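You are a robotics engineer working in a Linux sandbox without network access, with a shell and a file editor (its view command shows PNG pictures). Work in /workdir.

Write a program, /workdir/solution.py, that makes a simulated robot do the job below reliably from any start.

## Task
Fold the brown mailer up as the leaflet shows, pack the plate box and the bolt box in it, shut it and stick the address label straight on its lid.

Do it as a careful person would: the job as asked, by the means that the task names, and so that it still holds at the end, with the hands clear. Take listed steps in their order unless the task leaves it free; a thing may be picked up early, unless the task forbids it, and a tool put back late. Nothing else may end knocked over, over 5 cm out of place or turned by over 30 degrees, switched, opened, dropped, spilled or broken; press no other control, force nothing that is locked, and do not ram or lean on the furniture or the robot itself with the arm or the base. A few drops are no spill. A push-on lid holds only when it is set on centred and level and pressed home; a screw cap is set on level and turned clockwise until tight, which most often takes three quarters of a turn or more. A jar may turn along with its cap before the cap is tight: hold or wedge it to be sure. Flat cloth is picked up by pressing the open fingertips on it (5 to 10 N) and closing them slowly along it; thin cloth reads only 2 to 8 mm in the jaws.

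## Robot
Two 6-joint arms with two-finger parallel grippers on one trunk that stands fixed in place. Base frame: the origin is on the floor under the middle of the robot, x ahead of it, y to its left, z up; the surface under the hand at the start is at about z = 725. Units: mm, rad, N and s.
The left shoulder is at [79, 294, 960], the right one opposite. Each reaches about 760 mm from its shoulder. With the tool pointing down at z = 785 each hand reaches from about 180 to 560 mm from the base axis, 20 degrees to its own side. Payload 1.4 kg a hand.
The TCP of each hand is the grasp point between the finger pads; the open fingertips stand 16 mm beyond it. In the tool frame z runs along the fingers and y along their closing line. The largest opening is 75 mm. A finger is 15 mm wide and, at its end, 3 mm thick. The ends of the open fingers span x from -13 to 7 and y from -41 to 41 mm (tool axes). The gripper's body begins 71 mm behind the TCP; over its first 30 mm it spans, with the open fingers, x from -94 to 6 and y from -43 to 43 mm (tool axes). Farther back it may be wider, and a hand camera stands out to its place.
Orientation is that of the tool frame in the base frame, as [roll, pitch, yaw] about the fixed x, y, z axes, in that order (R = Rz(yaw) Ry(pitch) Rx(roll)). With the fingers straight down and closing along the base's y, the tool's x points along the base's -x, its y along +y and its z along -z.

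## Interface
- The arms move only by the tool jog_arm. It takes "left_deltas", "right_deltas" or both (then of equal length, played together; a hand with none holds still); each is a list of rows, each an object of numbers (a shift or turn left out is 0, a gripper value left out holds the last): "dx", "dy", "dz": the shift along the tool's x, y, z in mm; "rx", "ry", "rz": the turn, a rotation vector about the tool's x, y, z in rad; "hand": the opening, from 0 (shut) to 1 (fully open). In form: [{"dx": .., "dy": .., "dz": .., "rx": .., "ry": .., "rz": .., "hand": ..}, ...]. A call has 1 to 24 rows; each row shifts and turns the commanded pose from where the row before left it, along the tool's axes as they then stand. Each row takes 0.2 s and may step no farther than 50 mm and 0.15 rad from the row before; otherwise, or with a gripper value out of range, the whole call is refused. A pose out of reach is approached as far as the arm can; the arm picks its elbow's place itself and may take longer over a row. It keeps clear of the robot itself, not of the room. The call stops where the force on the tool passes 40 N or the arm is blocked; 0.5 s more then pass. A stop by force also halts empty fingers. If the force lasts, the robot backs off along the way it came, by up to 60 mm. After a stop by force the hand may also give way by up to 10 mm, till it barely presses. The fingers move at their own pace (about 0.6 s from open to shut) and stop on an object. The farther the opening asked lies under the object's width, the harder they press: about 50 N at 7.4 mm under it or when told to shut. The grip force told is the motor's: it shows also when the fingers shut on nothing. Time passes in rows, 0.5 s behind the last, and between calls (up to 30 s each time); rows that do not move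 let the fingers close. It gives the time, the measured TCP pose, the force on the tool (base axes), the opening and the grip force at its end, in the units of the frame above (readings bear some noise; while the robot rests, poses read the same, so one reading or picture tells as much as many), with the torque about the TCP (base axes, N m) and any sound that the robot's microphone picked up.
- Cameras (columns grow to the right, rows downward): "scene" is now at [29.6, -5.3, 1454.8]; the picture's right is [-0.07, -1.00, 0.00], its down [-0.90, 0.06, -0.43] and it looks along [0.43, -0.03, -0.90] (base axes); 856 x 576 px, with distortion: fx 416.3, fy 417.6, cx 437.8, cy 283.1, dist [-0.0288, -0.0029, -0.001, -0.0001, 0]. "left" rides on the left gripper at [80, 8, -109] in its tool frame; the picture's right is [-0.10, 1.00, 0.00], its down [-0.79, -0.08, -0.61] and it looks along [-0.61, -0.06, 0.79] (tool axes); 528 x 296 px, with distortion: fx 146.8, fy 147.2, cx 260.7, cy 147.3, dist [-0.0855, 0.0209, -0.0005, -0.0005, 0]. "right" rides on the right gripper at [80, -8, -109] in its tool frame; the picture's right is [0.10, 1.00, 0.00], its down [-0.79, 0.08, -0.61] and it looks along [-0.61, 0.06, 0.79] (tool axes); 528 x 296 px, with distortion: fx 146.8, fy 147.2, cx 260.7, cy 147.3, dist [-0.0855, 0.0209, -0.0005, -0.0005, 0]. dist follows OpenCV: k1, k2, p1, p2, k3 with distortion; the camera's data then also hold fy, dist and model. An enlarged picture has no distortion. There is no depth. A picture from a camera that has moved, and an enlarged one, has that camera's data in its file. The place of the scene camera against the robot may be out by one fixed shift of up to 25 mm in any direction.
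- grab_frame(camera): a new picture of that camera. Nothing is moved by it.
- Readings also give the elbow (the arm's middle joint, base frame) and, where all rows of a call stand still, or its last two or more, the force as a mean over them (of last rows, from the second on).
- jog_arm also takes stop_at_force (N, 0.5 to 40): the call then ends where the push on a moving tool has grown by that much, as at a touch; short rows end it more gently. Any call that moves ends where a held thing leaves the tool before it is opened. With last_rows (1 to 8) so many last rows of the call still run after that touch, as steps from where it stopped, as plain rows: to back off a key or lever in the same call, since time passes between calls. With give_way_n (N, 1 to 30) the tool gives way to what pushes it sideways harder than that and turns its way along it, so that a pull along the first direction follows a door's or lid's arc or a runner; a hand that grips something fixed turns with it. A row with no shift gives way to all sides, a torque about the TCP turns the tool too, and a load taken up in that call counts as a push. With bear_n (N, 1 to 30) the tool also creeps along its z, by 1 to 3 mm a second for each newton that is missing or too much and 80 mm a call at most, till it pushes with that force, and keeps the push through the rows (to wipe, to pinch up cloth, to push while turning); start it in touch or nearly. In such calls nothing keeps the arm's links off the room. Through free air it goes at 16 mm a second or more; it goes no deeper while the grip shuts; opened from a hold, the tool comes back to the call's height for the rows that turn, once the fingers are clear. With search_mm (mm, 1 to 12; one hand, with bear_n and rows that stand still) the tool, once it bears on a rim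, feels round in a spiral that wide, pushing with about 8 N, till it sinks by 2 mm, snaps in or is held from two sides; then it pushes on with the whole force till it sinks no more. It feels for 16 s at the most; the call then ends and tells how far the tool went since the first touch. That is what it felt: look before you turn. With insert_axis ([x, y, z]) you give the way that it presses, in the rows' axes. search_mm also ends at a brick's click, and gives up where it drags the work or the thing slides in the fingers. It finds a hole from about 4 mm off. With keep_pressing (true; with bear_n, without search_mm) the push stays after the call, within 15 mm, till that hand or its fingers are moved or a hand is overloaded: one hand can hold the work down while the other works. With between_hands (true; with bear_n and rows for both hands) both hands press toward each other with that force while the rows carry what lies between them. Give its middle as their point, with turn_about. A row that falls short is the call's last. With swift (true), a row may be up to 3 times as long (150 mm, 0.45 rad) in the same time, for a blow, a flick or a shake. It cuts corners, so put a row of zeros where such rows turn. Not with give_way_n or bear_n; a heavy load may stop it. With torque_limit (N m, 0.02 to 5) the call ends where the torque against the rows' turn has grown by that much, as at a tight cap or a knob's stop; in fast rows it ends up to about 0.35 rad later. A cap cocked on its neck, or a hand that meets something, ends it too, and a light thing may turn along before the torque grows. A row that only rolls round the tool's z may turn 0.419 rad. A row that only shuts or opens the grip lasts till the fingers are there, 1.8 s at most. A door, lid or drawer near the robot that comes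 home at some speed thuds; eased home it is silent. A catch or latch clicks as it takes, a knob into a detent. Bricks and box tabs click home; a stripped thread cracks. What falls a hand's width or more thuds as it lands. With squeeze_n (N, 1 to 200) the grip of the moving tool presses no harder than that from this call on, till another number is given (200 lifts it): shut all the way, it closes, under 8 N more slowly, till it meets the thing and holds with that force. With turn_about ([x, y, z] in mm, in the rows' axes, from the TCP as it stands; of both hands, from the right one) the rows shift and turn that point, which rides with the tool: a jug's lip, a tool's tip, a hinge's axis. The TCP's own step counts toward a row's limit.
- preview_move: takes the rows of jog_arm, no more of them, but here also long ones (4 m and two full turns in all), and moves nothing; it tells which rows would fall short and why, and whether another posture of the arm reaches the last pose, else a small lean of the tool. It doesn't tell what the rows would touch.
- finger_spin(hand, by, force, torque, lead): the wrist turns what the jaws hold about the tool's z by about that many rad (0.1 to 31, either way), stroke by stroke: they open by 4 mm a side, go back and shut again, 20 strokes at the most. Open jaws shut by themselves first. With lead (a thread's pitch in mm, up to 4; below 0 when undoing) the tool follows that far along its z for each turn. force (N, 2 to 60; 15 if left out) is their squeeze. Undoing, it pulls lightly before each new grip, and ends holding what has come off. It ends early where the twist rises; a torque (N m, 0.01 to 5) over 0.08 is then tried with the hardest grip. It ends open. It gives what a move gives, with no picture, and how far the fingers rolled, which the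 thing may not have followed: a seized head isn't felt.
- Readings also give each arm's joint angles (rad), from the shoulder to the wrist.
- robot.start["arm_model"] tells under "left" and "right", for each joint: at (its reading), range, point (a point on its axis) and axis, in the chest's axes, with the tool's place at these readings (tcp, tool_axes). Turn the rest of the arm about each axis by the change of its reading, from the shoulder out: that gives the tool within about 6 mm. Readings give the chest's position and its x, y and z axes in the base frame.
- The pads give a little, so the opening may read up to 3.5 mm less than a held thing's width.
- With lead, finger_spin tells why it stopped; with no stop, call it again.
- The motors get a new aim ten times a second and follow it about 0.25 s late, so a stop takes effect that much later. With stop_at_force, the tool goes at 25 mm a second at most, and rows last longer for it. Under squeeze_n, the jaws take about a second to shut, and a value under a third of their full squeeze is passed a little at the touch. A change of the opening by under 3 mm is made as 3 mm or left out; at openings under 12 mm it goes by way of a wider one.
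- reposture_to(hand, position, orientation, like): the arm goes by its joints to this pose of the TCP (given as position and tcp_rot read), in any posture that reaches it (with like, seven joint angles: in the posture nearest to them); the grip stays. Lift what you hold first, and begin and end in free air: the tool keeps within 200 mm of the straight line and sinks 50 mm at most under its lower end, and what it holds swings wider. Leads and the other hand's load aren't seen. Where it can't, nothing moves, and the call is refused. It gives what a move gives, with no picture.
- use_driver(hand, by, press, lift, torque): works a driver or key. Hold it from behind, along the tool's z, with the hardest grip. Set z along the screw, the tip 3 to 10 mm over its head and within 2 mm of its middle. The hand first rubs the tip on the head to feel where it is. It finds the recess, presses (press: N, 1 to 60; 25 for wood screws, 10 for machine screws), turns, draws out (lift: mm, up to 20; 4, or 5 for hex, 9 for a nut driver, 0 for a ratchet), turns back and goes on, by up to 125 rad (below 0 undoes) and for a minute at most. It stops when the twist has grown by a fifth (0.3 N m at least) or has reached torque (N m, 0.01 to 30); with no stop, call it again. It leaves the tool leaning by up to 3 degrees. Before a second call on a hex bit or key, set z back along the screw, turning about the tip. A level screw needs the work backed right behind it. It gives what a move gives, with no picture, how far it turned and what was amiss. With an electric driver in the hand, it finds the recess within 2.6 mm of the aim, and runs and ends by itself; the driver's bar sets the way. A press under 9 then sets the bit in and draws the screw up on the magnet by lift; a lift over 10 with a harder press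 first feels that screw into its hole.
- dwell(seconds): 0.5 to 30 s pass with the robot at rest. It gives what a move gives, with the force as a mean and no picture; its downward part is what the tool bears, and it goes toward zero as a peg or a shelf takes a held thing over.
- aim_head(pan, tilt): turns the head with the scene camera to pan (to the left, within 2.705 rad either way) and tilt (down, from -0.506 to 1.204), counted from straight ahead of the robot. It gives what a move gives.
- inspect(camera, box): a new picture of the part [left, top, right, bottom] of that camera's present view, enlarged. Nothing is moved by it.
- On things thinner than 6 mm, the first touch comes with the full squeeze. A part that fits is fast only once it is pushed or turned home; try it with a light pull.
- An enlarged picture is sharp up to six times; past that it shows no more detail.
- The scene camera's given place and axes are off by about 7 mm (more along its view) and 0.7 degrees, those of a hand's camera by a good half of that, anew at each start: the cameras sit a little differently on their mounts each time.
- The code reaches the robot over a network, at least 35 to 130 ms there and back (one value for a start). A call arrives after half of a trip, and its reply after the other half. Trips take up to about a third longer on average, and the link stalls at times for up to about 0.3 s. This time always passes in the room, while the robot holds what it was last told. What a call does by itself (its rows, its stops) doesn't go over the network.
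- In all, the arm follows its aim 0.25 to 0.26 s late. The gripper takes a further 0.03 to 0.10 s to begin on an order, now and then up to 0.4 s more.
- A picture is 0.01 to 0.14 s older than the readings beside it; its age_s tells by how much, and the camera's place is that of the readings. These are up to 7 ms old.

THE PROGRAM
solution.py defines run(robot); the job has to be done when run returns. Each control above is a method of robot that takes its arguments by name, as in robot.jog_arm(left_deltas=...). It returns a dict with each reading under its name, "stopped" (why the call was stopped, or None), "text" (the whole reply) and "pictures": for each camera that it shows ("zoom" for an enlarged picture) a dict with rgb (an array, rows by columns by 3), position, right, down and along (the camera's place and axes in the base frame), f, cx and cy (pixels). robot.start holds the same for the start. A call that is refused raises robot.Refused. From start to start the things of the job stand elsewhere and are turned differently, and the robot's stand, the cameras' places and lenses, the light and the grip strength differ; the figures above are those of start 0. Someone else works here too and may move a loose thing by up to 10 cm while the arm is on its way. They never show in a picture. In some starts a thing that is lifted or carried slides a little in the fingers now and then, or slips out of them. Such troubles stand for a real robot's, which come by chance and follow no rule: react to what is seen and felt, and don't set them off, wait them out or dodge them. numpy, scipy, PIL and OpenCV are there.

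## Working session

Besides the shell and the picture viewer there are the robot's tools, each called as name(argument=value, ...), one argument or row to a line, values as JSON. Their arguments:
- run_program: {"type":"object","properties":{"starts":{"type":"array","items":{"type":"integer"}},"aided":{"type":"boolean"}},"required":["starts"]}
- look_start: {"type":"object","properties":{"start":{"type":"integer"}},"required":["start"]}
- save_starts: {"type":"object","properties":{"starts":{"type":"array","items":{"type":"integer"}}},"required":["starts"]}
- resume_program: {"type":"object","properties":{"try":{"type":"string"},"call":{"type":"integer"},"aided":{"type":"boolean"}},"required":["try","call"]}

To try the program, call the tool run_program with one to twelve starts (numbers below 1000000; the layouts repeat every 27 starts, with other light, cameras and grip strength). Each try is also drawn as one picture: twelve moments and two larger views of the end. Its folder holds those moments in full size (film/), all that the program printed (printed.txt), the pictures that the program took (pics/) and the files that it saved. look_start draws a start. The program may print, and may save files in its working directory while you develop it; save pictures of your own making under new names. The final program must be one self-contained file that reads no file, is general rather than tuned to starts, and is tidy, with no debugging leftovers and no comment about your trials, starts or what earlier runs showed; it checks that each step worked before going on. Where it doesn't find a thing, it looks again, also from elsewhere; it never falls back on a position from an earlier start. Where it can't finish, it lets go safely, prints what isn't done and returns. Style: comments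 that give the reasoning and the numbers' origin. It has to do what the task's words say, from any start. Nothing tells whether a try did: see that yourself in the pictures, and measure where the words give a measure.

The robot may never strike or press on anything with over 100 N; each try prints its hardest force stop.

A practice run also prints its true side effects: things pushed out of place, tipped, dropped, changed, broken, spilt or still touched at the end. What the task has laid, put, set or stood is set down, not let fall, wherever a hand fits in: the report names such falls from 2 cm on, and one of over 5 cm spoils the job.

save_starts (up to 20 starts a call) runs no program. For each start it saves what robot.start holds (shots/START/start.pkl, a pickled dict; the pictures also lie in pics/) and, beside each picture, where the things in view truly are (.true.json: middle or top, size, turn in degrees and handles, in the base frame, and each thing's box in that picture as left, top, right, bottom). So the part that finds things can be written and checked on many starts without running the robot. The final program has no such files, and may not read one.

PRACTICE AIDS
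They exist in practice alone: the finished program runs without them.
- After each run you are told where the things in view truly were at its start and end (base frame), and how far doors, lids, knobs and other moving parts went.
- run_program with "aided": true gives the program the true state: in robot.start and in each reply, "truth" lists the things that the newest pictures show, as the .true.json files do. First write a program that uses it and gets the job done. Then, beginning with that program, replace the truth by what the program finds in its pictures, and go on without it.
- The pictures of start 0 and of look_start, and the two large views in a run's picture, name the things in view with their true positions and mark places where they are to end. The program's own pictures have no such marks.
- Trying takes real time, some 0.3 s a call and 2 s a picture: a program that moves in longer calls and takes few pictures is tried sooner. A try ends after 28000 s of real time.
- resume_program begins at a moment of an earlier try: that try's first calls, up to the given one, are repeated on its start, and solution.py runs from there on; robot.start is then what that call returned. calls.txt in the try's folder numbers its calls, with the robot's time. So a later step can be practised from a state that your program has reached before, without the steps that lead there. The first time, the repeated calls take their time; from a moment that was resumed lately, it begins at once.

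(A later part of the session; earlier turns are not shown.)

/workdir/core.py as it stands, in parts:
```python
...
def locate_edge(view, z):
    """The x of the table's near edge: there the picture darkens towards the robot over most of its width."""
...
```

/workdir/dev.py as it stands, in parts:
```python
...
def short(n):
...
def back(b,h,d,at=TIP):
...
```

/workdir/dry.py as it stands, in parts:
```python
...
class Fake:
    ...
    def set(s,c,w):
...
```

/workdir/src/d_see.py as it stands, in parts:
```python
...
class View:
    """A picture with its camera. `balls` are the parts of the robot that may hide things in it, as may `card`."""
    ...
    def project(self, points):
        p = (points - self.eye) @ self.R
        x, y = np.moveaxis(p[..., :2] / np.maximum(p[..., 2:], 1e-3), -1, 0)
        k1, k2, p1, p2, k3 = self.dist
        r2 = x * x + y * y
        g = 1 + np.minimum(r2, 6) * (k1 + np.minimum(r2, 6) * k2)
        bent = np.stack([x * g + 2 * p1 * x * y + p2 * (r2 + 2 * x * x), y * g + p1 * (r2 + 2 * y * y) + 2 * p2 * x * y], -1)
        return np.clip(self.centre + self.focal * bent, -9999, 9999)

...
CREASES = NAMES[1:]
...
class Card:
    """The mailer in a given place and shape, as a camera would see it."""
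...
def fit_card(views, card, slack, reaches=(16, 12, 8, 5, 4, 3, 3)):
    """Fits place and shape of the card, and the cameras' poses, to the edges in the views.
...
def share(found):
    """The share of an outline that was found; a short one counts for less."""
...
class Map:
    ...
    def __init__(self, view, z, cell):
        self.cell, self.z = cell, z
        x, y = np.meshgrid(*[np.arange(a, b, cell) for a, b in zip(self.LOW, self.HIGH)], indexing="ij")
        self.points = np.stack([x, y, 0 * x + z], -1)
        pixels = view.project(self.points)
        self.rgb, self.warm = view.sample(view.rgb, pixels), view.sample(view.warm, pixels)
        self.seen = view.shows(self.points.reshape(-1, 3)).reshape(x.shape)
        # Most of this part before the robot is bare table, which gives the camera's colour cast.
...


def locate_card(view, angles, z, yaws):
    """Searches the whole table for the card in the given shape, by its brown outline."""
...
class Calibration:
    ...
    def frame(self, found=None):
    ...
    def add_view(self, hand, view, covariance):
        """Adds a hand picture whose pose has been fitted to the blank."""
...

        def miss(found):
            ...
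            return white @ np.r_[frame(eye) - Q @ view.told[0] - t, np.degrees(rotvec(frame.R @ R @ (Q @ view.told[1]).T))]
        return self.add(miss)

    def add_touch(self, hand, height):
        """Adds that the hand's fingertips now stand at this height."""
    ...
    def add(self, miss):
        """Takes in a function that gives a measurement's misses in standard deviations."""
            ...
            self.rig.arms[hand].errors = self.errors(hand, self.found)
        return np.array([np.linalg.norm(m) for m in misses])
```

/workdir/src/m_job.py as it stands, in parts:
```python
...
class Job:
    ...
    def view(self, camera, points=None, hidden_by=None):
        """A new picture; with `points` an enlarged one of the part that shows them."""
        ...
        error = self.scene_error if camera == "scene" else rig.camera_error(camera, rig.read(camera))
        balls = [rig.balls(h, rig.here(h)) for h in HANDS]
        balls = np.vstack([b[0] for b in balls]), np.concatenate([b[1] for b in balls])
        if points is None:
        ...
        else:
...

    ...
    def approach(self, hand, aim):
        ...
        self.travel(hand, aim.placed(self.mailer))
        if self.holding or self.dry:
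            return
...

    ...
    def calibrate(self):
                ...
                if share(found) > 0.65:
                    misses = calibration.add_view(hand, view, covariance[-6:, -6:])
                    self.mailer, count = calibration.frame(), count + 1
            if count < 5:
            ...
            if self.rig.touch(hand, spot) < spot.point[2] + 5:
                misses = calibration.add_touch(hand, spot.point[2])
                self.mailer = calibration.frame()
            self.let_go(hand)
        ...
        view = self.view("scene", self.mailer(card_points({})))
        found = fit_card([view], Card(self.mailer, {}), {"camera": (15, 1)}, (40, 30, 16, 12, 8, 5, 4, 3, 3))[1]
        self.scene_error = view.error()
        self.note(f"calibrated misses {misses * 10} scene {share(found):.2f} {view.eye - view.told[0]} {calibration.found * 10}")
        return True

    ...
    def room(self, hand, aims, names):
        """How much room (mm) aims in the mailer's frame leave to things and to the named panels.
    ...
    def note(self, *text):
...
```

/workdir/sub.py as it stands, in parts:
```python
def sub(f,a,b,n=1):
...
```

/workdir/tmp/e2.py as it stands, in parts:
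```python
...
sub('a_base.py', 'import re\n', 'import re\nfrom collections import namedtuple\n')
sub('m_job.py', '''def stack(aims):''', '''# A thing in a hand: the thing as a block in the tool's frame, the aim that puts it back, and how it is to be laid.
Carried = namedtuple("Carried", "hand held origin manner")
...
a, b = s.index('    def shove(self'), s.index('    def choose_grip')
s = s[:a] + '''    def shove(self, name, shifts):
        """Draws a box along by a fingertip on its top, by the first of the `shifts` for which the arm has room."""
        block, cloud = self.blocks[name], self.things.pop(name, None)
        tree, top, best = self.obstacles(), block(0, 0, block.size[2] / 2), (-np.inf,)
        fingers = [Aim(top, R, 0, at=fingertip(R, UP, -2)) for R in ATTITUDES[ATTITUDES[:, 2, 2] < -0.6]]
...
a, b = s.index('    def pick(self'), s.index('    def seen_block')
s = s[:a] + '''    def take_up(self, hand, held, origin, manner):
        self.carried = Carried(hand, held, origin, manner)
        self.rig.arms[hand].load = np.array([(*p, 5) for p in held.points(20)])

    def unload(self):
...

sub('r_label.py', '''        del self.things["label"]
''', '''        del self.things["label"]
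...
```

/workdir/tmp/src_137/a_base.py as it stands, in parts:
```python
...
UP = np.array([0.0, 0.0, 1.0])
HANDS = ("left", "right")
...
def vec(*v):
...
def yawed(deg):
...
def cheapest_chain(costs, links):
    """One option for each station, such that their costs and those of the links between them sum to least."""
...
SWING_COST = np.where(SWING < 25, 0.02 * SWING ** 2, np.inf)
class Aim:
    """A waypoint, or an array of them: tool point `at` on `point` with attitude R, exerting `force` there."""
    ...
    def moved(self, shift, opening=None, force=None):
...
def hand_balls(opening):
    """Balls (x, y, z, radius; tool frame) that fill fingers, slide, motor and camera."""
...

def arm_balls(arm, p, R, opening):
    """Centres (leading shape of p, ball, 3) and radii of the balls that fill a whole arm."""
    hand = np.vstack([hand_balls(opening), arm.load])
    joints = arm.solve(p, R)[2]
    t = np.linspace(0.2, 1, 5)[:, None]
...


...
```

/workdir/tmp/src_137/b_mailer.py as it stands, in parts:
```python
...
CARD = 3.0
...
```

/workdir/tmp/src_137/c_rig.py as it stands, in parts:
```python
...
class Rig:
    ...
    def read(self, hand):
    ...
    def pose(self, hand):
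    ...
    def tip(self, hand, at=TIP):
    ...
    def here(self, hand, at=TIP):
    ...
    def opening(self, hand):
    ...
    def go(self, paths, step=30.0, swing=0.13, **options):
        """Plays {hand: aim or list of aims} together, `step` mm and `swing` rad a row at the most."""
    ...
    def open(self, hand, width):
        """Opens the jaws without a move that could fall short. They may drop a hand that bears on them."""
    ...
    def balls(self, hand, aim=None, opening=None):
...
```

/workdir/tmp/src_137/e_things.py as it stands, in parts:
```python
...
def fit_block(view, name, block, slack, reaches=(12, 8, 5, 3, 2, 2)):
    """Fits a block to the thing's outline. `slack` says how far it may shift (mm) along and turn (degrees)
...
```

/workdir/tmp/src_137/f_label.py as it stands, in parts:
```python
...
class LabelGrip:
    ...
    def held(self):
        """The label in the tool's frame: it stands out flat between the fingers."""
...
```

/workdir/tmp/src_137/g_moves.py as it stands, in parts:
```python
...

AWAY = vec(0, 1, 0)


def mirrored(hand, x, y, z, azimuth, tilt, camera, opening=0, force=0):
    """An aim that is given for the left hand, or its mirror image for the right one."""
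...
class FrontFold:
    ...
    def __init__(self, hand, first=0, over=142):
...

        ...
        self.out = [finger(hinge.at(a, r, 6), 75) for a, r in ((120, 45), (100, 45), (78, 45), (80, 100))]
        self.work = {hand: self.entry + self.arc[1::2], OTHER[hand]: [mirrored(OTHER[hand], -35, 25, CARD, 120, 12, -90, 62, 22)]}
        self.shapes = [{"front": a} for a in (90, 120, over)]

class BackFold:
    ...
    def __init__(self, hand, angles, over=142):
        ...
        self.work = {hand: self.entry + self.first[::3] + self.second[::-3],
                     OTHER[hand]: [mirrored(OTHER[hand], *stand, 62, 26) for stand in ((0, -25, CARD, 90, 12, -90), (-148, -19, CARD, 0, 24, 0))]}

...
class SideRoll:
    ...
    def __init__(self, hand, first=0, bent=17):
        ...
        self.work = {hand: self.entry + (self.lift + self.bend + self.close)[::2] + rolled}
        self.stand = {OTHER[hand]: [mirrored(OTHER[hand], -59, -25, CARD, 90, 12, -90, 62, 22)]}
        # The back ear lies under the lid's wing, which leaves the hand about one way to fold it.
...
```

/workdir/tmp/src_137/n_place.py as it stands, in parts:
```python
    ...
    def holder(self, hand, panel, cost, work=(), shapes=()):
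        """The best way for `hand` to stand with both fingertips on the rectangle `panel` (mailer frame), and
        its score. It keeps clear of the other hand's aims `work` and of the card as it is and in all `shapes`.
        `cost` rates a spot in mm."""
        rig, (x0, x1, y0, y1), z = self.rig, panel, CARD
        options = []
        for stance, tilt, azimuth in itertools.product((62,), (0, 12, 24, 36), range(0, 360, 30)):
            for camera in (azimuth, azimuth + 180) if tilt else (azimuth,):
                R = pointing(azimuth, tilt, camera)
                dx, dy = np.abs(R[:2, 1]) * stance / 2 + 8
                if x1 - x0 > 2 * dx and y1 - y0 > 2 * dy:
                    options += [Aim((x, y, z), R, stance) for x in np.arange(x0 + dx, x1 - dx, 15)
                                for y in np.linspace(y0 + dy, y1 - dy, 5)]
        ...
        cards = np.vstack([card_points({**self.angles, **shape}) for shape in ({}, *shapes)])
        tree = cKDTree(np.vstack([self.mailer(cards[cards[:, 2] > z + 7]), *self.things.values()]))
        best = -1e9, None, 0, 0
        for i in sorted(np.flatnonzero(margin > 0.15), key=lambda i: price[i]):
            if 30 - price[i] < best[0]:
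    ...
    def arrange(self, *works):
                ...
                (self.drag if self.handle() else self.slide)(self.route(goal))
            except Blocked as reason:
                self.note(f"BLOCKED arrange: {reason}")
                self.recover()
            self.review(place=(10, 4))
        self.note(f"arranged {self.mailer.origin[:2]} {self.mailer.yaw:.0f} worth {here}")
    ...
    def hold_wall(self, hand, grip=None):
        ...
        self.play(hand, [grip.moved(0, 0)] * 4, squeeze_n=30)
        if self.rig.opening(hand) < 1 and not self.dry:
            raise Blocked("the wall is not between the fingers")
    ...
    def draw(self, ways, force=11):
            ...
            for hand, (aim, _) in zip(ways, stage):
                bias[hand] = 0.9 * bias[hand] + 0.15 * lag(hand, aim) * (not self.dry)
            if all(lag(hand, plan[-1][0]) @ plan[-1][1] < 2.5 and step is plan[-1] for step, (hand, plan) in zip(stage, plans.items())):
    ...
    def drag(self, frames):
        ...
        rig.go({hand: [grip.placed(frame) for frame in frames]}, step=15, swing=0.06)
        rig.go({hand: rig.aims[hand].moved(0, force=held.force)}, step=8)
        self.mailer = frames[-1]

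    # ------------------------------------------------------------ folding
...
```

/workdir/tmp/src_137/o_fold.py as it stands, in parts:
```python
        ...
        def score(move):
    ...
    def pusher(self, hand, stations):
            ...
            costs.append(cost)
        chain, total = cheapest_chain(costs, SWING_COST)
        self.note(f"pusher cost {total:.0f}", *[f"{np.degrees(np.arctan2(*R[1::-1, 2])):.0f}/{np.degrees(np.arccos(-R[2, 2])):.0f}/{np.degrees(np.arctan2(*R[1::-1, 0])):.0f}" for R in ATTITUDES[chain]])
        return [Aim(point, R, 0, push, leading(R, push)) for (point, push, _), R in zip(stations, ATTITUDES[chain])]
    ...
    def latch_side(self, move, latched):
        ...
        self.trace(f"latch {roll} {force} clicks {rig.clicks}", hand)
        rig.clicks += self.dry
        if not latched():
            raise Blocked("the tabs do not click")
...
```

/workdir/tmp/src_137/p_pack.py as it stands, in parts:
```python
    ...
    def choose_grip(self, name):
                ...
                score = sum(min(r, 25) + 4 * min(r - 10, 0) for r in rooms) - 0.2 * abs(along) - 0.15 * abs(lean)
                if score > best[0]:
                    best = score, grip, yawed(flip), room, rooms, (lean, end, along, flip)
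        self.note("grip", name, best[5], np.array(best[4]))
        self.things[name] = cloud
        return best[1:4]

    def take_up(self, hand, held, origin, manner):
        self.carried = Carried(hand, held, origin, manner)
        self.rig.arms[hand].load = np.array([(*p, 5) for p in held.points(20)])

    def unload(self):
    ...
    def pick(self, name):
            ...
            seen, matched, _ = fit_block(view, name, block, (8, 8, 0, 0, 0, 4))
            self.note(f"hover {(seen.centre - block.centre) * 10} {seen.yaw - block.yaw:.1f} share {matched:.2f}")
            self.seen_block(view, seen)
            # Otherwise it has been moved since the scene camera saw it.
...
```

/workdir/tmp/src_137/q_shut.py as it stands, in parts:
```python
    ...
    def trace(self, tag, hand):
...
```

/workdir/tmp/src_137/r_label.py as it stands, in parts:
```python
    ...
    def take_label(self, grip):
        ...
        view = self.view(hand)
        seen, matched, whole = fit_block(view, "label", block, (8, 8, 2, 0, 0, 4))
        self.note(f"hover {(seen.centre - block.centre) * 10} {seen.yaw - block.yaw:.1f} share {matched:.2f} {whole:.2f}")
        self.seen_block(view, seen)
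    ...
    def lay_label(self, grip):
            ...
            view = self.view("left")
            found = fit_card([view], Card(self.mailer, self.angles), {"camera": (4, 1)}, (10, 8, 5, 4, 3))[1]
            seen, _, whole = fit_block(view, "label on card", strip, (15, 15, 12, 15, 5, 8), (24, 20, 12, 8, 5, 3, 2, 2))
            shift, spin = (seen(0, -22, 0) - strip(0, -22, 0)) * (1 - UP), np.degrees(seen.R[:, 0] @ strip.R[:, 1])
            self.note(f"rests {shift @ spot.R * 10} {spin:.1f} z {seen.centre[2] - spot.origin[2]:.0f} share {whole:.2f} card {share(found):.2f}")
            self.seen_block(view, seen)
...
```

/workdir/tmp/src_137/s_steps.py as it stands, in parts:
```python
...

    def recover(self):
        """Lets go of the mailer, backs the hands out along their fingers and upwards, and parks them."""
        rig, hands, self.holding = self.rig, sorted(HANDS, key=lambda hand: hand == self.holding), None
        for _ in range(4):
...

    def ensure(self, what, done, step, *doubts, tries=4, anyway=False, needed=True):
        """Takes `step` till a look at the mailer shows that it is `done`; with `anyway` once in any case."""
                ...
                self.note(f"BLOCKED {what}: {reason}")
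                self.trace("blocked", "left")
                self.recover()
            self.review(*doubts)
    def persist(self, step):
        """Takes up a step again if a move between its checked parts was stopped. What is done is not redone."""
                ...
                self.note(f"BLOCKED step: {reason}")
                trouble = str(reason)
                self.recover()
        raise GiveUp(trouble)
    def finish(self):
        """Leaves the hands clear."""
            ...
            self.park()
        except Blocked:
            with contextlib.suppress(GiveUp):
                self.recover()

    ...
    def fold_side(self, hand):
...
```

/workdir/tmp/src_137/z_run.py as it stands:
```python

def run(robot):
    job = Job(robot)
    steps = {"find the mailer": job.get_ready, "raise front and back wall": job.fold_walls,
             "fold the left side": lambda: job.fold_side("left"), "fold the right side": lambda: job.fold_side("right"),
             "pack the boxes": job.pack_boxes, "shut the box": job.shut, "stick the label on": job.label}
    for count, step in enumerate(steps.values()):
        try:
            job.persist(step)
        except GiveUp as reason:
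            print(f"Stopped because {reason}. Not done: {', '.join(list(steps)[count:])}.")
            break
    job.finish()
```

```bash
cd /workdir && for d in runs/137_* runs/128_*; do grep -qE "rests" $d/verbose.txt && echo $(basename $d) $(grep -E "overlook|rests|does not peel" $d/verbose.txt | sed -E 's/overlook [0-9]+ room/ov/; s/rests/|/; s/ share//; s/ card.*//; s/BLOCKED.*/NOPEEL/') "=>" $(grep -oE "addre \[[^]]*\] [-0-9.]+" $d/verbose.txt | tail -1); done; grep -E "peel lag" runs/137_start70/verbose.txt runs/137_start71/verbose.txt runs/137_start72/verbose.txt | cut -d: -f2 | tr '\n' ' '; grep -E " grip -?1 " runs/137_*/verbose.txt | sed -E 's/.*start([0-9]+).*grip/\1:/' | tr '\n' ';'
```

```text
137_start54 ov 21 slant [ 2 -2 -10] | [0 0 0] -0.0 z 30 0.00 => addre [8 -5 63] -1.0
137_start58 ov 32 slant [3 -3 -9] | [0 0 0] 0.0 z 30 0.00 => addre [5 -5 63] 0.0
137_start64 ov 11 slant [ 2 -0 -10] | [0 0 0] -0.0 z 30 0.00 => addre [2 -8 63] -1.0
137_start66 ov 21 slant [ 2 -2 -10] | [0 0 0] -0.0 z 30 0.00 => addre [6 -6 63] -3.0
137_start69 ov 38 slant [2 -5 -9] | [0 0 0] -0.0 z 30 0.00 => addre [11 -3 63] 0.0
137_start70 NOPEEL ov 21 slant [ 2 1 -10] | [0 0 0] 0.0 z 30 0.00 => addre [4 4 63] 3.0
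137_start71 NOPEEL ov 30 slant [2 -5 -8] | [0 0 0] -0.0 z 30 0.00 ov 30 slant [2 -5 -8] | [0 0 0] 0.0 z 30 0.00 => addre [1 -1 63] 1.0
137_start72 ov 30 slant [ 1 -2 -10] | [0 0 0] 0.0 z 30 0.00 => addre [-1 4 63] -1.0
137_start76 ov 25 slant [ 2 -2 -10] | [0 0 0] 0.0 z 30 0.00 => addre [6 -1 63] 1.0
137_start78 ov 28 slant [ 2 -1 -10] | [0 0 0] -0.0 z 30 0.00 => addre [7 -5 63] 0.0
128_start21 ov 21 | [-45 -5 0] 0.4 z 31 0.45 => addre [-1 -7 63] -1.0
128_start25 ov 14 | [49 25 0] 2.5 z 29 0.42 | [-7 3 0] -0.2 z 30 0.43 => addre [1 -7 63] -2.0
128_start35 ov 11 | [48 121 0] -8.8 z 27 0.58 | [-14 3 0] -1.5 z 25 0.58 | [-15 2 0] 0.1 z 25 0.58 => addre [1 -6 63] -1.0
128_start36 ov 25 | [53 5 0] -0.7 z 30 0.43 => addre [7 -4 63] -3.0
128_start53 ov 12 | [4 41 0] 0.8 z 25 0.58 => addre [3 -1 63] -2.0
128_start6 ov 10 | [31 8 0] 2.7 z 25 0.58 | [11 -20 0] -0.0 z 25 0.58 => addre [3 -7 63] -3.0
 peel lag [-5 -4 -8]  peel lag [-5 -17 -20]  peel lag [-2 -3 -8]  peel lag [-1 -15 -14]  peel lag [1 -2 -4]  peel lag [-1 -2 -6]  peel lag [ 1 -2 -10]  peel lag [ 4 -13 -24]  peel lag [-1 -1 -6]  peel lag [-2 -1 -5]  peel lag [-1 0 -3]  peel lag [-0 -0 -7]  peel lag [-1 -4 -2]  peel lag [-2 -5 -6]  peel lag [-1 -1 -3]  peel lag [-2 -1 -5]  peel lag [-1 -4 -6]  peel lag [-2 -15 -12]  peel lag [-3 0 -1]  peel lag [-2 -2 -2] 54: 1 15 180;58: 1 0 0;64: 1 45 0;66: 1 15 180;69: 1 15 180;70: 1 15 180;70: -1 15 0;71: -1 45 0;71: 1 15 180;71: -1 45 0;72: 1 30 0;76: 1 0 180;78: 1 15 180;
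```

```bash
cd /workdir && for b in 137 128; do grep -h " held \[" runs/${b}_*/verbose.txt | sed -E 's/.*share//' | tr '\n' ' '; echo; done; grep -n "load" tmp/src_128/*.py | cut -c1-200
```

```text
 0.00  0.00  0.00  0.00  0.00  0.00  0.00  0.00  0.00  0.00  0.00  0.00  0.00  0.00  0.00  0.00  0.00  0.00  0.00  0.00 
 0.95  0.89  1.00  0.83  0.86  0.89  1.00  0.82  1.00  0.86  0.99  0.96  0.87  1.00  0.93 
tmp/src_128/a_base.py:171:        self.load = np.zeros((0, 4))       # balls that fill what the hand carries
tmp/src_128/a_base.py:267:    hand = np.vstack([hand_balls(opening), arm.load])
tmp/src_128/c_rig.py:107:            # A stop takes the load off both arms; the one that held the card down gets it back first.
tmp/src_128/c_rig.py:117:        """Works out the hands' commands, roughly: the load that is read stems from how far each joint trails
tmp/src_128/c_rig.py:119:        loads = []
tmp/src_128/c_rig.py:122:            loads.append([(self.force(hand), self.reading[hand + "_wrist_torque"]) for hand in HANDS])
tmp/src_128/c_rig.py:123:        for hand, (force, torque) in zip(HANDS, np.mean(loads, 0)):
tmp/src_128/g_moves.py:83:    def arc(self, start, loaded, end):
tmp/src_128/g_moves.py:84:        return [self.grip(a, np.interp(a, (start, loaded), (0.3, 2.6))) for a in np.linspace(start, end, int((end - start) / 8) + 1)]
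tmp/src_128/n_place.py:264:        # Bent arms would shoot the load on as they lift.
tmp/src_128/o_fold.py:242:        # The tabs click as they enter, and a straight press drives them home. The load comes off
tmp/src_128/p_pack.py:206:        self.rig.arms[hand].load = np.array([(*p, 5) for p in held.points(20)])
tmp/src_128/p_pack.py:210:            self.rig.arms[hand].load = np.zeros((0, 4))
tmp/src_128/s_steps.py:9:                    unloaded = self.rig.here(hand)
tmp/src_128/s_steps.py:10:                    here = unloaded.moved(0, min(self.rig.opening(hand) + 14, OPEN))
tmp/src_128/s_steps.py:16:                        self.rig.go({hand: [unloaded] + [here] * 3 + way * int(self.reach(hand, way) > -0.03)}, step=12, squeeze_n=200)
```

```bash
cd /workdir && PYTHONPATH=. python3 - <<'EOF'
from sub import sub
sub('a_base.py', '''def arm_balls(arm, p, R, opening):
    """Centres (leading shape of p, ball, 3) and radii of the balls that fill a whole arm."""
    hand = np.vstack([hand_balls(opening), arm.load])
''', '''def arm_balls(arm, p, R, opening, loaded=True):
    """Centres (leading shape of p, ball, 3) and radii of the balls that fill a whole arm and what it carries."""
    hand = np.vstack([hand_balls(opening), arm.load]) if loaded else hand_balls(opening)
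''')
sub('m_job.py', '''        balls = [rig.balls(h, rig.here(h)) for h in HANDS]
''', '''        balls = [arm_balls(rig.arms[h], *rig.pose(h), rig.opening(h), loaded=False) for h in HANDS]
''')
sub('n_place.py', '''        rig.go({hand: rig.aims[hand].moved(0, force=held.force)}, step=8)
        self.mailer = frames[-1]
''', '''        # Friction keeps the soft arm some millimetres back.
        goal = rig.aims[hand]
        for _ in range(2):
            rig.go({hand: rig.aims[hand].moved((goal.point - rig.tip(hand, goal.at)) * (1 - UP), force=goal.force)}, step=8)
        rig.go({hand: goal.moved(0, force=held.force)}, step=8)
        self.mailer = frames[-1]
''')
# calibrate: the misses are only for the log
sub('m_job.py', "                    misses = calibration.add_view(hand, view, covariance[-6:, -6:])\n", "                    calibration.add_view(hand, view, covariance[-6:, -6:])\n")
sub('m_job.py', "                misses = calibration.add_touch(hand, spot.point[2])\n", "                calibration.add_touch(hand, spot.point[2])\n")
sub('m_job.py', '''        found = fit_card([view], Card(self.mailer, {}), {"camera": (15, 1)}, (40, 30, 16, 12, 8, 5, 4, 3, 3))[1]
''', '''        fit_card([view], Card(self.mailer, {}), {"camera": (15, 1)}, (40, 30, 16, 12, 8, 5, 4, 3, 3))
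''')
sub('m_job.py', '''f"calibrated misses {misses * 10} scene {share(found):.2f} {view.eye''', '''f"calibrated misses {np.array([np.linalg.norm(m(calibration.found)) for m, _ in calibration.shots]) * 10} scene {view.eye''')
sub('d_see.py', "        return self.add(miss)\n\n    def add_touch", "        self.add(miss)\n\n    def add_touch")
sub('d_see.py', "        return self.add(miss)\n\n    def add(", "        self.add(miss)\n\n    def add(")
sub('d_see.py', "        return np.array([np.linalg.norm(m) for m in misses])\n", "")
sub('d_see.py', "        k1, k2, p1, p2, k3 = self.dist\n", "        k1, k2, p1, p2 = self.dist[:4]\n")
EOF
cat > final.py <<'EOF'
"""core + z_run without the development hooks -> final.out.py"""
import ast, glob, re, sys
text = open('src/_head.txt').read() + ''.join(open(f).read() for f in sorted(glob.glob('src/[a-z]_*.py')))
HOOKS = {'note', 'trace', 'shown', 'seen_block', 'begun'}
lines = text.split('\n'); drop = set()
for n in ast.walk(ast.parse(text)):
    if isinstance(n, ast.Expr) and isinstance(n.value, ast.Call) and isinstance(n.value.func, ast.Attribute) and n.value.func.attr in HOOKS:
        drop |= set(range(n.lineno - 1, n.end_lineno))
    if isinstance(n, ast.FunctionDef) and n.name in HOOKS:
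        drop |= set(range(n.lineno - 2, n.end_lineno))
text = '\n'.join(l for i, l in enumerate(lines) if i not in drop)
for a in ("        rig.clicks += self.dry\n", " * (not self.dry)", " and not self.dry", " or self.dry"):
    text = text.replace(a, '')
exec(open('final_subs.py').read())
assert 'dry' not in text
tree = ast.parse(text)
# unused names
for f in ast.walk(tree):
    if isinstance(f, ast.FunctionDef):
        st = {n.id for n in ast.walk(f) if isinstance(n, ast.Name) and isinstance(n.ctx, ast.Store)} | {a.arg for a in f.args.args} | {n.name for n in ast.walk(f) if isinstance(n, ast.ExceptHandler) and n.name}
        ld = {n.id for n in ast.walk(f) if isinstance(n, ast.Name) and isinstance(n.ctx, ast.Load)}
        if st - ld - {'_', 'self'}: print('unused in', f.name, st - ld - {'_', 'self'})
words = re.findall(r'\w+', text)
for n in ast.walk(tree):
    names = [n.name] if isinstance(n, (ast.FunctionDef, ast.ClassDef)) else [n.attr] if isinstance(n, ast.Attribute) and isinstance(n.ctx, ast.Store) else [n.id] if isinstance(n, ast.Name) and n.id.isupper() and isinstance(n.ctx, ast.Store) else []
    for k in names:
        if words.count(k) < 2 and not k.startswith('__') and k != 'run': print('never used', k)
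loads = {n.attr for n in ast.walk(tree) if isinstance(n, ast.Attribute) and isinstance(n.ctx, ast.Load)}
print('attributes never read', {n.attr for n in ast.walk(tree) if isinstance(n, ast.Attribute) and isinstance(n.ctx, ast.Store)} - loads)
print('methods never called', {m.name for c in tree.body if isinstance(c, ast.ClassDef) for m in c.body if isinstance(m, ast.FunctionDef) and not m.name.startswith('__')} - loads)
open('final.out.py', 'w').write(text)
L = text.split('\n'); print(len(L), 'lines;', sum(len(l) > 120 for l in L), 'over 120,', sum(len(l) > 140 for l in L), 'over 140; longest', max(map(len, L)))
EOF
cat > src/_head.txt <<'EOF'
"""Folds the mailer, packs the two boxes in it, shuts it and sticks the address label on its lid.

The blank is known as a set of panels and creases. Fitting that model to the scene camera's pictures gives the
mailer's place and every crease's angle, so each fold is checked by a look and repeated if it fell short.
The arms are soft and read several degrees wrong: they are calibrated on the flat blank first, and forces are
exerted by commanding the pose at which the bent joints give them. The mailer is slid or dragged to where each
fold has room. Lengths are in mm, forces in N, and angles in degrees unless they are said to be in rad.
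"""
EOF
echo > final_subs.py; python3 final.py; cat dryall.sh
```

```text
#!/bin/bash
cd /workdir; cp solution.py tmp/sol_dry.py; mkdir -p tmp/dryout; rm -f tmp/dryout/*
export SOL=/workdir/tmp/sol_dry.py OMP_NUM_THREADS=1 OPENBLAS_NUM_THREADS=1
printf "%s\n" ${STARTS:-$(seq 0 26)} | xargs -P ${P:-2} -I{} sh -c "nice python3 dry.py {} '==|WARN|arrange|slide|route|grip|pusher cost|attempt [0-9]{3}|NEAR.*(box|feeder|leaflet)|holder' > tmp/dryout/{}.txt 2>&1"
echo done > tmp/dryout/doneTraceback (most recent call last):
  File "/workdir/final.py", line 16, in <module>
    tree = ast.parse(text)
    return compile(source, filename, mode, flags,
                   _feature_version=feature_version, optimize=optimize)
  File "<unknown>", line 1623
    return best[:2]
    ^^^^^^
IndentationError: expected an indented block after 'if' statement on line 1622
```

```bash
cd /workdir && PYTHONPATH=. python3 - <<'EOF'
from sub import sub
import re
s=open('final.py').read()
s=s.replace("text = '\\n'.join(l for i", """for n in ast.walk(ast.parse(text)):
    if isinstance(n, ast.If) and not n.orelse and all(b.lineno - 1 in drop for b in n.body):
        drop |= set(range(n.lineno - 1, n.end_lineno))
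text = '\\n'.join(l for i""")
open('final.py','w').write(s)
sub('s_steps.py', '''    def recover(self):
        """Lets go of the mailer, backs the hands out along their fingers and upwards, and parks them."""
''', '''    def recover(self, reason):
        """Lets go of the mailer, backs the hands out along their fingers and upwards, and parks them."""
        print(f"Backing out at {self.rig.reading['time_s']:.0f} s: {reason}")
''')
sub('s_steps.py', '''            except Blocked as reason:
                self.note(f"BLOCKED recover: {reason}")
                hands.reverse()''', '''            except Blocked:
                self.note("BLOCKED recover")
                hands.reverse()''')
sub('s_steps.py', '''                self.trace("blocked", "left")
                self.recover()''', '''                self.trace("blocked", "left")
                self.recover(reason)''')
sub('s_steps.py', '''                trouble = str(reason)
                self.recover()''', '''                trouble = str(reason)
                self.recover(reason)''')
sub('s_steps.py', '''        except Blocked:
            with contextlib.suppress(GiveUp):
                self.recover()''', '''        except Blocked as reason:
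            with contextlib.suppress(GiveUp):
                self.recover(reason)''')
sub('n_place.py', "                self.recover()\n", "                self.recover(reason)\n")
sub('n_place.py', "        best = -1e9, None, 0, 0\n", "        best = -np.inf, None\n")
sub('n_place.py', '''            if score > best[0]:
                best = score, options[i], free, between
        if best[1]:
            self.note(f"holder {hand} free {best[2]:.0f} apart {best[3]:.0f} at {best[1].point} z {best[1].R[:, 2] * 10} x {best[1].R[:, 0] * 10}")
        return best[:2]

    def hold(self, hand, *wishes, force=26):
        """Holds the card down; the wishes are those of `holder`."""
        stand = self.holder(hand, *wishes)[1]
''', '''            best = max(best, (score, options[i]), key=lambda option: option[0])
        if best[1]:
            self.note(f"holder {hand} score {best[0]:.0f} at {best[1].point} z {best[1].R[:, 2] * 10} x {best[1].R[:, 0] * 10}")
        return best[1]

    def hold(self, hand, *wishes, force=26):
        """Holds the card down; the wishes are those of `holder`."""
        stand = self.holder(hand, *wishes)
''')
sub('n_place.py', '''(mailer frame), and
        its score. It keeps clear''', '''(mailer frame), or
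        None. It keeps clear''')
sub('n_place.py', '''        for stance, tilt, azimuth in itertools.product((62,), (0, 12, 24, 36), range(0, 360, 30)):
''', '''        for tilt, azimuth in itertools.product((0, 12, 24, 36), range(0, 360, 30)):
''')
sub('n_place.py', '''        rig, (x0, x1, y0, y1), z = self.rig, panel, CARD
        options = []
''', '''        rig, (x0, x1, y0, y1), options = self.rig, panel, []
''')
sub('n_place.py', "np.abs(R[:2, 1]) * stance / 2 + 8", "np.abs(R[:2, 1]) * STANCE / 2 + 8")
sub('n_place.py', "Aim((x, y, z), R, stance)", "Aim((x, y, CARD), R, STANCE)")
sub('n_place.py', "cards[cards[:, 2] > z + 7]), *self", "cards[cards[:, 2] > CARD + 7]), *self")
sub('g_moves.py', '''AWAY = vec(0, 1, 0)
''', '''AWAY = vec(0, 1, 0)
# The opening of a hand that holds the card down: fingertips so far apart keep it from turning.
STANCE = 62
''')
sub('g_moves.py', "120, 12, -90, 62, 22)", "120, 12, -90, STANCE, 22)")
sub('g_moves.py', "*stand, 62, 26)", "*stand, STANCE, 26)")
sub('g_moves.py', "90, 12, -90, 62, 22)", "90, 12, -90, STANCE, 22)")
sub('p_pack.py', '''                if score > best[0]:
                    best = score, grip, yawed(flip), room, rooms, (lean, end, along, flip)
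        self.note("grip", name, best[5], np.array(best[4]))
        self.things[name] = cloud
        return best[1:4]
''', '''                best = max(best, (score, grip, yawed(flip), room), key=lambda option: option[0])
        self.note("grip", name, f"score {best[0]:.0f} room {best[3]:.0f}", best[1].point, best[1].R[:, 2] * 10)
        self.things[name] = cloud
        return best[1:]
''')
sub('o_fold.py', "        chain, total = cheapest_chain(costs, SWING_COST)\n", "        chain = cheapest_chain(costs, SWING_COST)[0]\n")
sub('o_fold.py', 'f"pusher cost {total:.0f}"', 'f"pusher cost {cheapest_chain(costs, SWING_COST)[1]:.0f}"')
sub('r_label.py', '''            found = fit_card([view], Card(self.mailer, self.angles), {"camera": (4, 1)}, (10, 8, 5, 4, 3))[1]
''', '''            fit_card([view], Card(self.mailer, self.angles), {"camera": (4, 1)}, (10, 8, 5, 4, 3))
''')
sub('r_label.py', " card {share(found):.2f}", "")
sub('r_label.py', "        seen, matched, whole = fit_block(view, \"label\", block", "        seen, matched, _ = fit_block(view, \"label\", block")
sub('r_label.py', "share {matched:.2f} {whole:.2f}", "share {matched:.2f}")
sub('s_steps.py', '''    def ensure(self''', '''    def ensure(self''')
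open('src/z_run.py','w').write('''

def run(robot):
    job = Job(robot)
    steps = {"find the mailer": job.get_ready, "raise front and back wall": job.fold_walls,
             "fold the left side": lambda: job.fold_side("left"), "fold the right side": lambda: job.fold_side("right"),
             "pack the boxes": job.pack_boxes, "shut the box": job.shut, "stick the label on": job.label}
    for count, step in enumerate(steps.values()):
        try:
            job.persist(step)
        except Exception as reason:       # whatever the fault, the hands must not stay on the box
            print(f"Stopped: {reason}. Not done: {', '.join(list(steps)[count:])}.")
            break
    job.finish()
''')
EOF
grep -n "holder(\|recover(" src/*.py | cut -c1-120; python3 final.py; ./build.sh whole.py; STARTS="1 3" ./dryall.sh; python3 drysum.py 1 3 | cut -c1-200 | tail -12
```

```text
src/n_place.py:4:    def holder(self, hand, panel, cost, work=(), shapes=()):
src/n_place.py:45:        stand = self.holder(hand, *wishes)
src/n_place.py:129:                self.recover(reason)
src/s_steps.py:4:    def recover(self, reason):
src/s_steps.py:67:                self.recover(reason)
src/s_steps.py:78:                self.recover(reason)
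src/s_steps.py:90:                self.recover(reason)
attributes never read {'z'}
methods never called set()
2712 lines; 106 over 120, 27 over 140; longest 166
1 sl6 fws:route11 bws:route10 pbp:grip0,0,-10 bbp:grip-5,0,-9 N:draw/bolt 2
3 sl7 lsc:route-49 bws:route7 bws:worth12 pbp:grip0,0,-10 bbp:grip2,-0,-10
```

```bash
cd /workdir && PYTHONPATH=. python3 - <<'EOF'
from sub import sub
sub('d_see.py', "        self.cell, self.z = cell, z\n", "        self.cell = cell\n")
EOF
./build.sh whole.py; cat > tmp/t57.py <<'EOF'
import sys, json, numpy as np
sys.path.insert(0,'/workdir')
from core import *
from PIL import Image
for n in ('005','007','009','011'):
    p=json.load(open(f'runs/137_start57/pics/{n}_scene.json')); p['rgb']=np.array(Image.open(f'runs/137_start57/pics/{n}_scene.png').convert('RGB'))
    view=View(p,(np.array([[0,0,0.]]),np.array([1.])))
    ang=dict.fromkeys(CREASES,0.)
    card=Card(locate_card(view,ang,725,range(-180,180,4)),ang)
    card,found,_=fit_card([view],card,{"place": (15, 4), "camera": (3, 0.3), "back": 3}, (8, 6, 4, 3, 3))
    print(n,card.frame.origin,card.frame.yaw,share(found),locate_edge(view,725))
EOF
python3 tmp/t57.py
```

```text
005 [316.88201331 -18.35935373 725.        ] 141.19684319915547 0.8734693877551021 189.0
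007 [315.4736304  -20.09899705 725.        ] 141.0764727904798 0.8830645161290323 186.0
009 [316.44446585 -19.71112107 725.        ] 141.22613952049463 0.8943089430894309 192.0
011 [316.02752824 -15.92593284 725.        ] 141.14359682716176 0.831275720164609 189.0
```

run_program(
  starts=[109,110,111,113,115,117,119,121,122,127,128,131],
  aided=true,
)

```text
start 109: the program ran to its end; ended at 2049 s after 984 calls; force stops 0; side effects: none; picture: runs/138_start109/film.png
truly, at the start (base frame, mm): brown mailer middle [348.0, 35.0, 726.0], turned -107.0 degrees; plate box middle [387.0, 444.0, 735.0], turned 5.0 degrees; brown mailer inside top [352.0, 33.0, 728.0], turned -107.0 degrees; bolt box middle [600.0, 232.0, 734.0], turned -106.0 degrees; address label middle [327.0, -321.0, 800.0], turned -92.0 degrees; brown mailer right front ear middle [222.0, -66.0, 726.0], turned to -0.0 degrees (shut 90.0, open 0.0); brown mailer right outer wall middle [308.0, -99.0, 726.0], turned to 0.0 degrees (shut 90.0, open 0.0); brown mailer front wall middle [259.0, 62.0, 726.0], turned to 0.0 degrees (shut 90.0, open 0.0); brown mailer right wall top middle [297.0, -133.0, 726.0], turned to 0.0 degrees (shut 90.0, open 0.0); brown mailer right inner wall middle [287.0, -166.0, 726.0], turned to 0.0 degrees (shut 90.0, open 0.0); brown mailer right back ear middle [398.0, -119.0, 726.0], turned to 0.0 degrees (shut 90.0, open 0.0); brown mailer back wall middle [437.0, 8.0, 726.0], turned to -0.0 degrees (shut 90.0, open 0.0); brown mailer left front ear middle [299.0, 188.0, 726.0], turned to -0.0 degrees (shut 90.0, open 0.0); brown mailer left outer wall middle [389.0, 169.0, 726.0], turned to 0.0 degrees (shut 90.0, open 0.0); brown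 mailer left wall top middle [399.0, 202.0, 726.0], turned to 0.0 degrees (shut 90.0, open 0.0); brown mailer left inner wall middle [409.0, 235.0, 726.0], turned to 0.0 degrees (shut 90.0, open 0.0)
truly, at the end (base frame, mm): brown mailer middle [432.0, 18.0, 726.0], turned -73.0 degrees; address label middle [428.0, 15.0, 789.0], turned -75.0 degrees; label feeder middle [373.0, -323.0, 762.0], turned -92.0 degrees; brown mailer left wall top middle [402.0, 119.0, 790.0], turned to 89.3 degrees (shut 90.0, open 0.0); brown mailer left outer wall middle [402.0, 122.0, 758.0], turned to 89.6 degrees (shut 90.0, open 0.0); brown mailer left front ear middle [369.0, 109.0, 757.0], turned to 89.5 degrees (shut 90.0, open 0.0); brown mailer left inner wall middle [404.0, 116.0, 759.0], turned to 90.0 degrees (shut 90.0, open 0.0); brown mailer left lid wing middle [405.0, 112.0, 764.0], turned to 89.1 degrees (shut 90.0, open 0.0); brown mailer right front ear middle [429.0, -92.0, 757.0], turned to 89.5 degrees (shut 90.0, open 0.0); brown mailer right wall top middle [462.0, -83.0, 790.0], turned to 87.3 degrees (shut 90.0, open 0.0); brown mailer right outer wall middle [463.0, -86.0, 758.0], turned to 89.6 degrees (shut 90.0, open 0.0); brown mailer right inner wall middle [461.0, -79.0, 759.0], turned to 92.0 degrees (shut 90.0, open 0.0); brown mailer right lid wing middle [460.0, -75.0, 764.0], turned to 89.1 degrees (shut 90.0, open 0.0); brown mailer lid middle [433.0, 18.0, 787.0], turned to 91.0 degrees (shut 90.0, open 0.0)
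truly, parts that move: brown mailer right front ear turns from 90 (shut) to 0 (open) degrees: -0 at the start, -1.4 to 152.5 on the way, 89.5 at the end; brown mailer right outer wall turns from 90 (shut) to 0 (open) degrees: 0 at the start, -0.7 to 90.4 on the way, 89.6 at the end; brown mailer front wall turns from 90 (shut) to 0 (open) degrees: 0 at the start, 0 to 133.7 on the way, 89.2 at the end; brown mailer right wall top turns from 90 (shut) to 0 (open) degrees: 0 at the start, 0 to 89.6 on the way, 87.3 at the end; brown mailer right inner wall turns from 90 (shut) to 0 (open) degrees: 0 at the start, 0 to 130.4 on the way, 92 at the end; brown mailer right back ear turns from 90 (shut) to 0 (open) degrees: 0 at the start, -3.7 to 163 on the way, 89.6 at the end; brown mailer back wall turns from 90 (shut) to 0 (open) degrees: -0 at the start, -0 to 91.2 on the way, 91.2 at the end; brown mailer left front ear turns from 90 (shut) to 0 (open) degrees: -0 at the start, -0.4 to 156.6 on the way, 89.5 at the end

start 110: the program ran to its end; ended at 2072 s after 1013 calls; force stops 2, the hardest at 40 N; side effects: none; picture: runs/138_start110/film.png
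truly, at the start (base frame, mm): brown mailer middle [465.0, 60.0, 726.0], turned -48.0 degrees; plate box middle [396.0, 341.0, 735.0], turned 65.0 degrees; brown mailer inside top [468.0, 62.0, 728.0], turned -48.0 degrees; bolt box middle [546.0, 464.0, 734.0], turned -98.0 degrees; address label middle [326.0, -228.0, 800.0], turned -117.0 degrees; brown mailer front wall middle [396.0, -2.0, 726.0], turned to 0.0 degrees (shut 90.0, open 0.0); label feeder middle [367.0, -249.0, 762.0], turned -117.0 degrees; brown mailer left front ear middle [308.0, 97.0, 726.0], turned to -0.0 degrees (shut 90.0, open 0.0); brown mailer right front ear middle [486.0, -100.0, 726.0], turned to -0.0 degrees (shut 90.0, open 0.0); brown mailer left inner wall middle [325.0, 215.0, 726.0], turned to 0.0 degrees (shut 90.0, open 0.0); brown mailer left wall top middle [348.0, 190.0, 726.0], turned to 0.0 degrees (shut 90.0, open 0.0); brown mailer left outer wall middle [371.0, 164.0, 726.0], turned to 0.0 degrees (shut 90.0, open 0.0); brown mailer right outer wall middle [559.0, -44.0, 726.0], turned to 0.0 degrees (shut 90.0, open 0.0); brown mailer left back ear middle [445.0, 220.0, 726.0], turned to 0.0 degrees (shut 90.0, open 0.0); brown mailer right wall top middle [582.0, -70.0, 726.0], turned to 0.0 degrees (shut 90.0, open 0.0); brown mailer back wall middle [534.0, 122.0, 726.0], turned to -0.0 degrees (shut 90.0, open 0.0)
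truly, at the end (base frame, mm): brown mailer middle [445.0, 61.0, 726.0], turned -73.0 degrees; address label middle [445.0, 56.0, 789.0], turned -75.0 degrees; label feeder middle [367.0, -249.0, 762.0], turned -117.0 degrees; brown mailer left wall top middle [415.0, 162.0, 790.0], turned to 86.7 degrees (shut 90.0, open 0.0); brown mailer left outer wall middle [414.0, 165.0, 758.0], turned to 89.6 degrees (shut 90.0, open 0.0); brown mailer left front ear middle [382.0, 152.0, 757.0], turned to 89.5 degrees (shut 90.0, open 0.0); brown mailer left inner wall middle [416.0, 158.0, 759.0], turned to 92.7 degrees (shut 90.0, open 0.0); brown mailer left lid wing middle [417.0, 154.0, 764.0], turned to 89.1 degrees (shut 90.0, open 0.0); brown mailer lid middle [445.0, 61.0, 787.0], turned to 91.0 degrees (shut 90.0, open 0.0); brown mailer front wall middle [386.0, 43.0, 758.0], turned to 89.2 degrees (shut 90.0, open 0.0); brown mailer tuck flap middle [389.0, 44.0, 757.0], turned to 88.6 degrees (shut 90.0, open 0.0); brown mailer back wall middle [503.0, 78.0, 758.0], turned to 91.2 degrees (shut 90.0, open 0.0); brown mailer right front ear middle [442.0, -50.0, 757.0], turned to 89.5 degrees (shut 90.0, open 0.0); brown mailer right wall top middle [475.0, -40.0, 789.0], turned to 91.8 degrees (shut 90.0, open 0.0)
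truly, parts that move: brown mailer front wall turns from 90 (shut) to 0 (open) degrees: 0 at the start, -0.2 to 128.4 on the way, 89.2 at the end; brown mailer left front ear turns from 90 (shut) to 0 (open) degrees: -0 at the start, -0 to 149.2 on the way, 89.5 at the end; brown mailer right front ear turns from 90 (shut) to 0 (open) degrees: -0 at the start, -9.5 to 156.9 on the way, 89.5 at the end; brown mailer left inner wall turns from 90 (shut) to 0 (open) degrees: 0 at the start, 0 to 122.2 on the way, 92.7 at the end; brown mailer left wall top turns from 90 (shut) to 0 (open) degrees: 0 at the start, -0.1 to 89.2 on the way, 86.7 at the end; brown mailer left outer wall turns from 90 (shut) to 0 (open) degrees: 0 at the start, -0.3 to 93.3 on the way, 89.6 at the end; brown mailer right outer wall turns from 90 (shut) to 0 (open) degrees: 0 at the start, -0.1 to 90.5 on the way, 89.6 at the end; brown mailer left back ear turns from 90 (shut) to 0 (open) degrees: 0 at the start, -4.2 to 154.3 on the way, 89.6 at the end

start 111: the program ran to its end; ended at 1915 s after 930 calls; force stops 0; side effects: none; picture: runs/138_start111/film.png
truly, at the start (base frame, mm): brown mailer middle [317.0, -15.0, 726.0], turned 141.0 degrees; plate box middle [342.0, 360.0, 735.0], turned -168.0 degrees; brown mailer inside top [314.0, -18.0, 728.0], turned 141.0 degrees; bolt box middle [545.0, 196.0, 734.0], turned 18.0 degrees; address label middle [314.0, -396.0, 800.0], turned -114.0 degrees; brown mailer right front ear middle [272.0, 140.0, 726.0], turned to -0.0 degrees (shut 90.0, open 0.0); brown mailer front wall middle [375.0, 57.0, 726.0], turned to 0.0 degrees (shut 90.0, open 0.0); brown mailer back wall middle [258.0, -87.0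, 726.0], turned to -0.0 degrees (shut 90.0, open 0.0); brown mailer right outer wall middle [208.0, 74.0, 726.0], turned to 0.0 degrees (shut 90.0, open 0.0); brown mailer lid middle [200.0, -158.0, 726.0], turned to -0.0 degrees (shut 90.0, open 0.0); brown mailer right wall top middle [181.0, 96.0, 726.0], turned to 0.0 degrees (shut 90.0, open 0.0); brown mailer right inner wall middle [155.0, 117.0, 726.0], turned to 0.0 degrees (shut 90.0, open 0.0); brown mailer left back ear middle [362.0, -169.0, 726.0], turned to 0.0 degrees (shut 90.0, open 0.0); brown mailer left lid wing middle [293.0, -234.0, 726.0], turned to 0.0 degrees (shut 90.0, open 0.0); brown mailer right back ear middle [156.0, -2.0, 726.0], turned to 0.0 degrees (shut 90.0, open 0.0); brown mailer tuck flap middle [145.0, -226.0, 726.0], turned to -0.0 degrees (shut 90.0, open 0.0)
truly, at the end (base frame, mm): brown mailer middle [448.0, 41.0, 726.0], turned -74.0 degrees; address label middle [444.0, 38.0, 789.0], turned -76.0 degrees; label feeder middle [356.0, -414.0, 762.0], turned -115.0 degrees; brown mailer left wall top middle [419.0, 142.0, 790.0], turned to 88.1 degrees (shut 90.0, open 0.0); brown mailer left outer wall middle [418.0, 145.0, 758.0], turned to 89.6 degrees (shut 90.0, open 0.0); brown mailer left front ear middle [386.0, 133.0, 757.0], turned to 89.5 degrees (shut 90.0, open 0.0); brown mailer left inner wall middle [420.0, 139.0, 759.0], turned to 91.2 degrees (shut 90.0, open 0.0); brown mailer left lid wing middle [421.0, 135.0, 764.0], turned to 89.1 degrees (shut 90.0, open 0.0); brown mailer right front ear middle [444.0, -69.0, 757.0], turned to 89.5 degrees (shut 90.0, open 0.0); brown mailer lid middle [448.0, 41.0, 787.0], turned to 91.0 degrees (shut 90.0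, open 0.0); brown mailer right wall top middle [477.0, -60.0, 790.0], turned to 87.8 degrees (shut 90.0, open 0.0); brown mailer front wall middle [389.0, 24.0, 758.0], turned to 89.2 degrees (shut 90.0, open 0.0); brown mailer tuck flap middle [391.0, 25.0, 757.0], turned to 88.6 degrees (shut 90.0, open 0.0); brown mailer right outer wall middle [478.0, -63.0, 758.0], turned to 89.6 degrees (shut 90.0, open 0.0); leaflet middle [711.0, -376.0, 858.0], turned -85.0 degrees; brown mailer right inner wall middle [476.0, -56.0, 759.0], turned to 91.5 degrees (shut 90.0, open 0.0)
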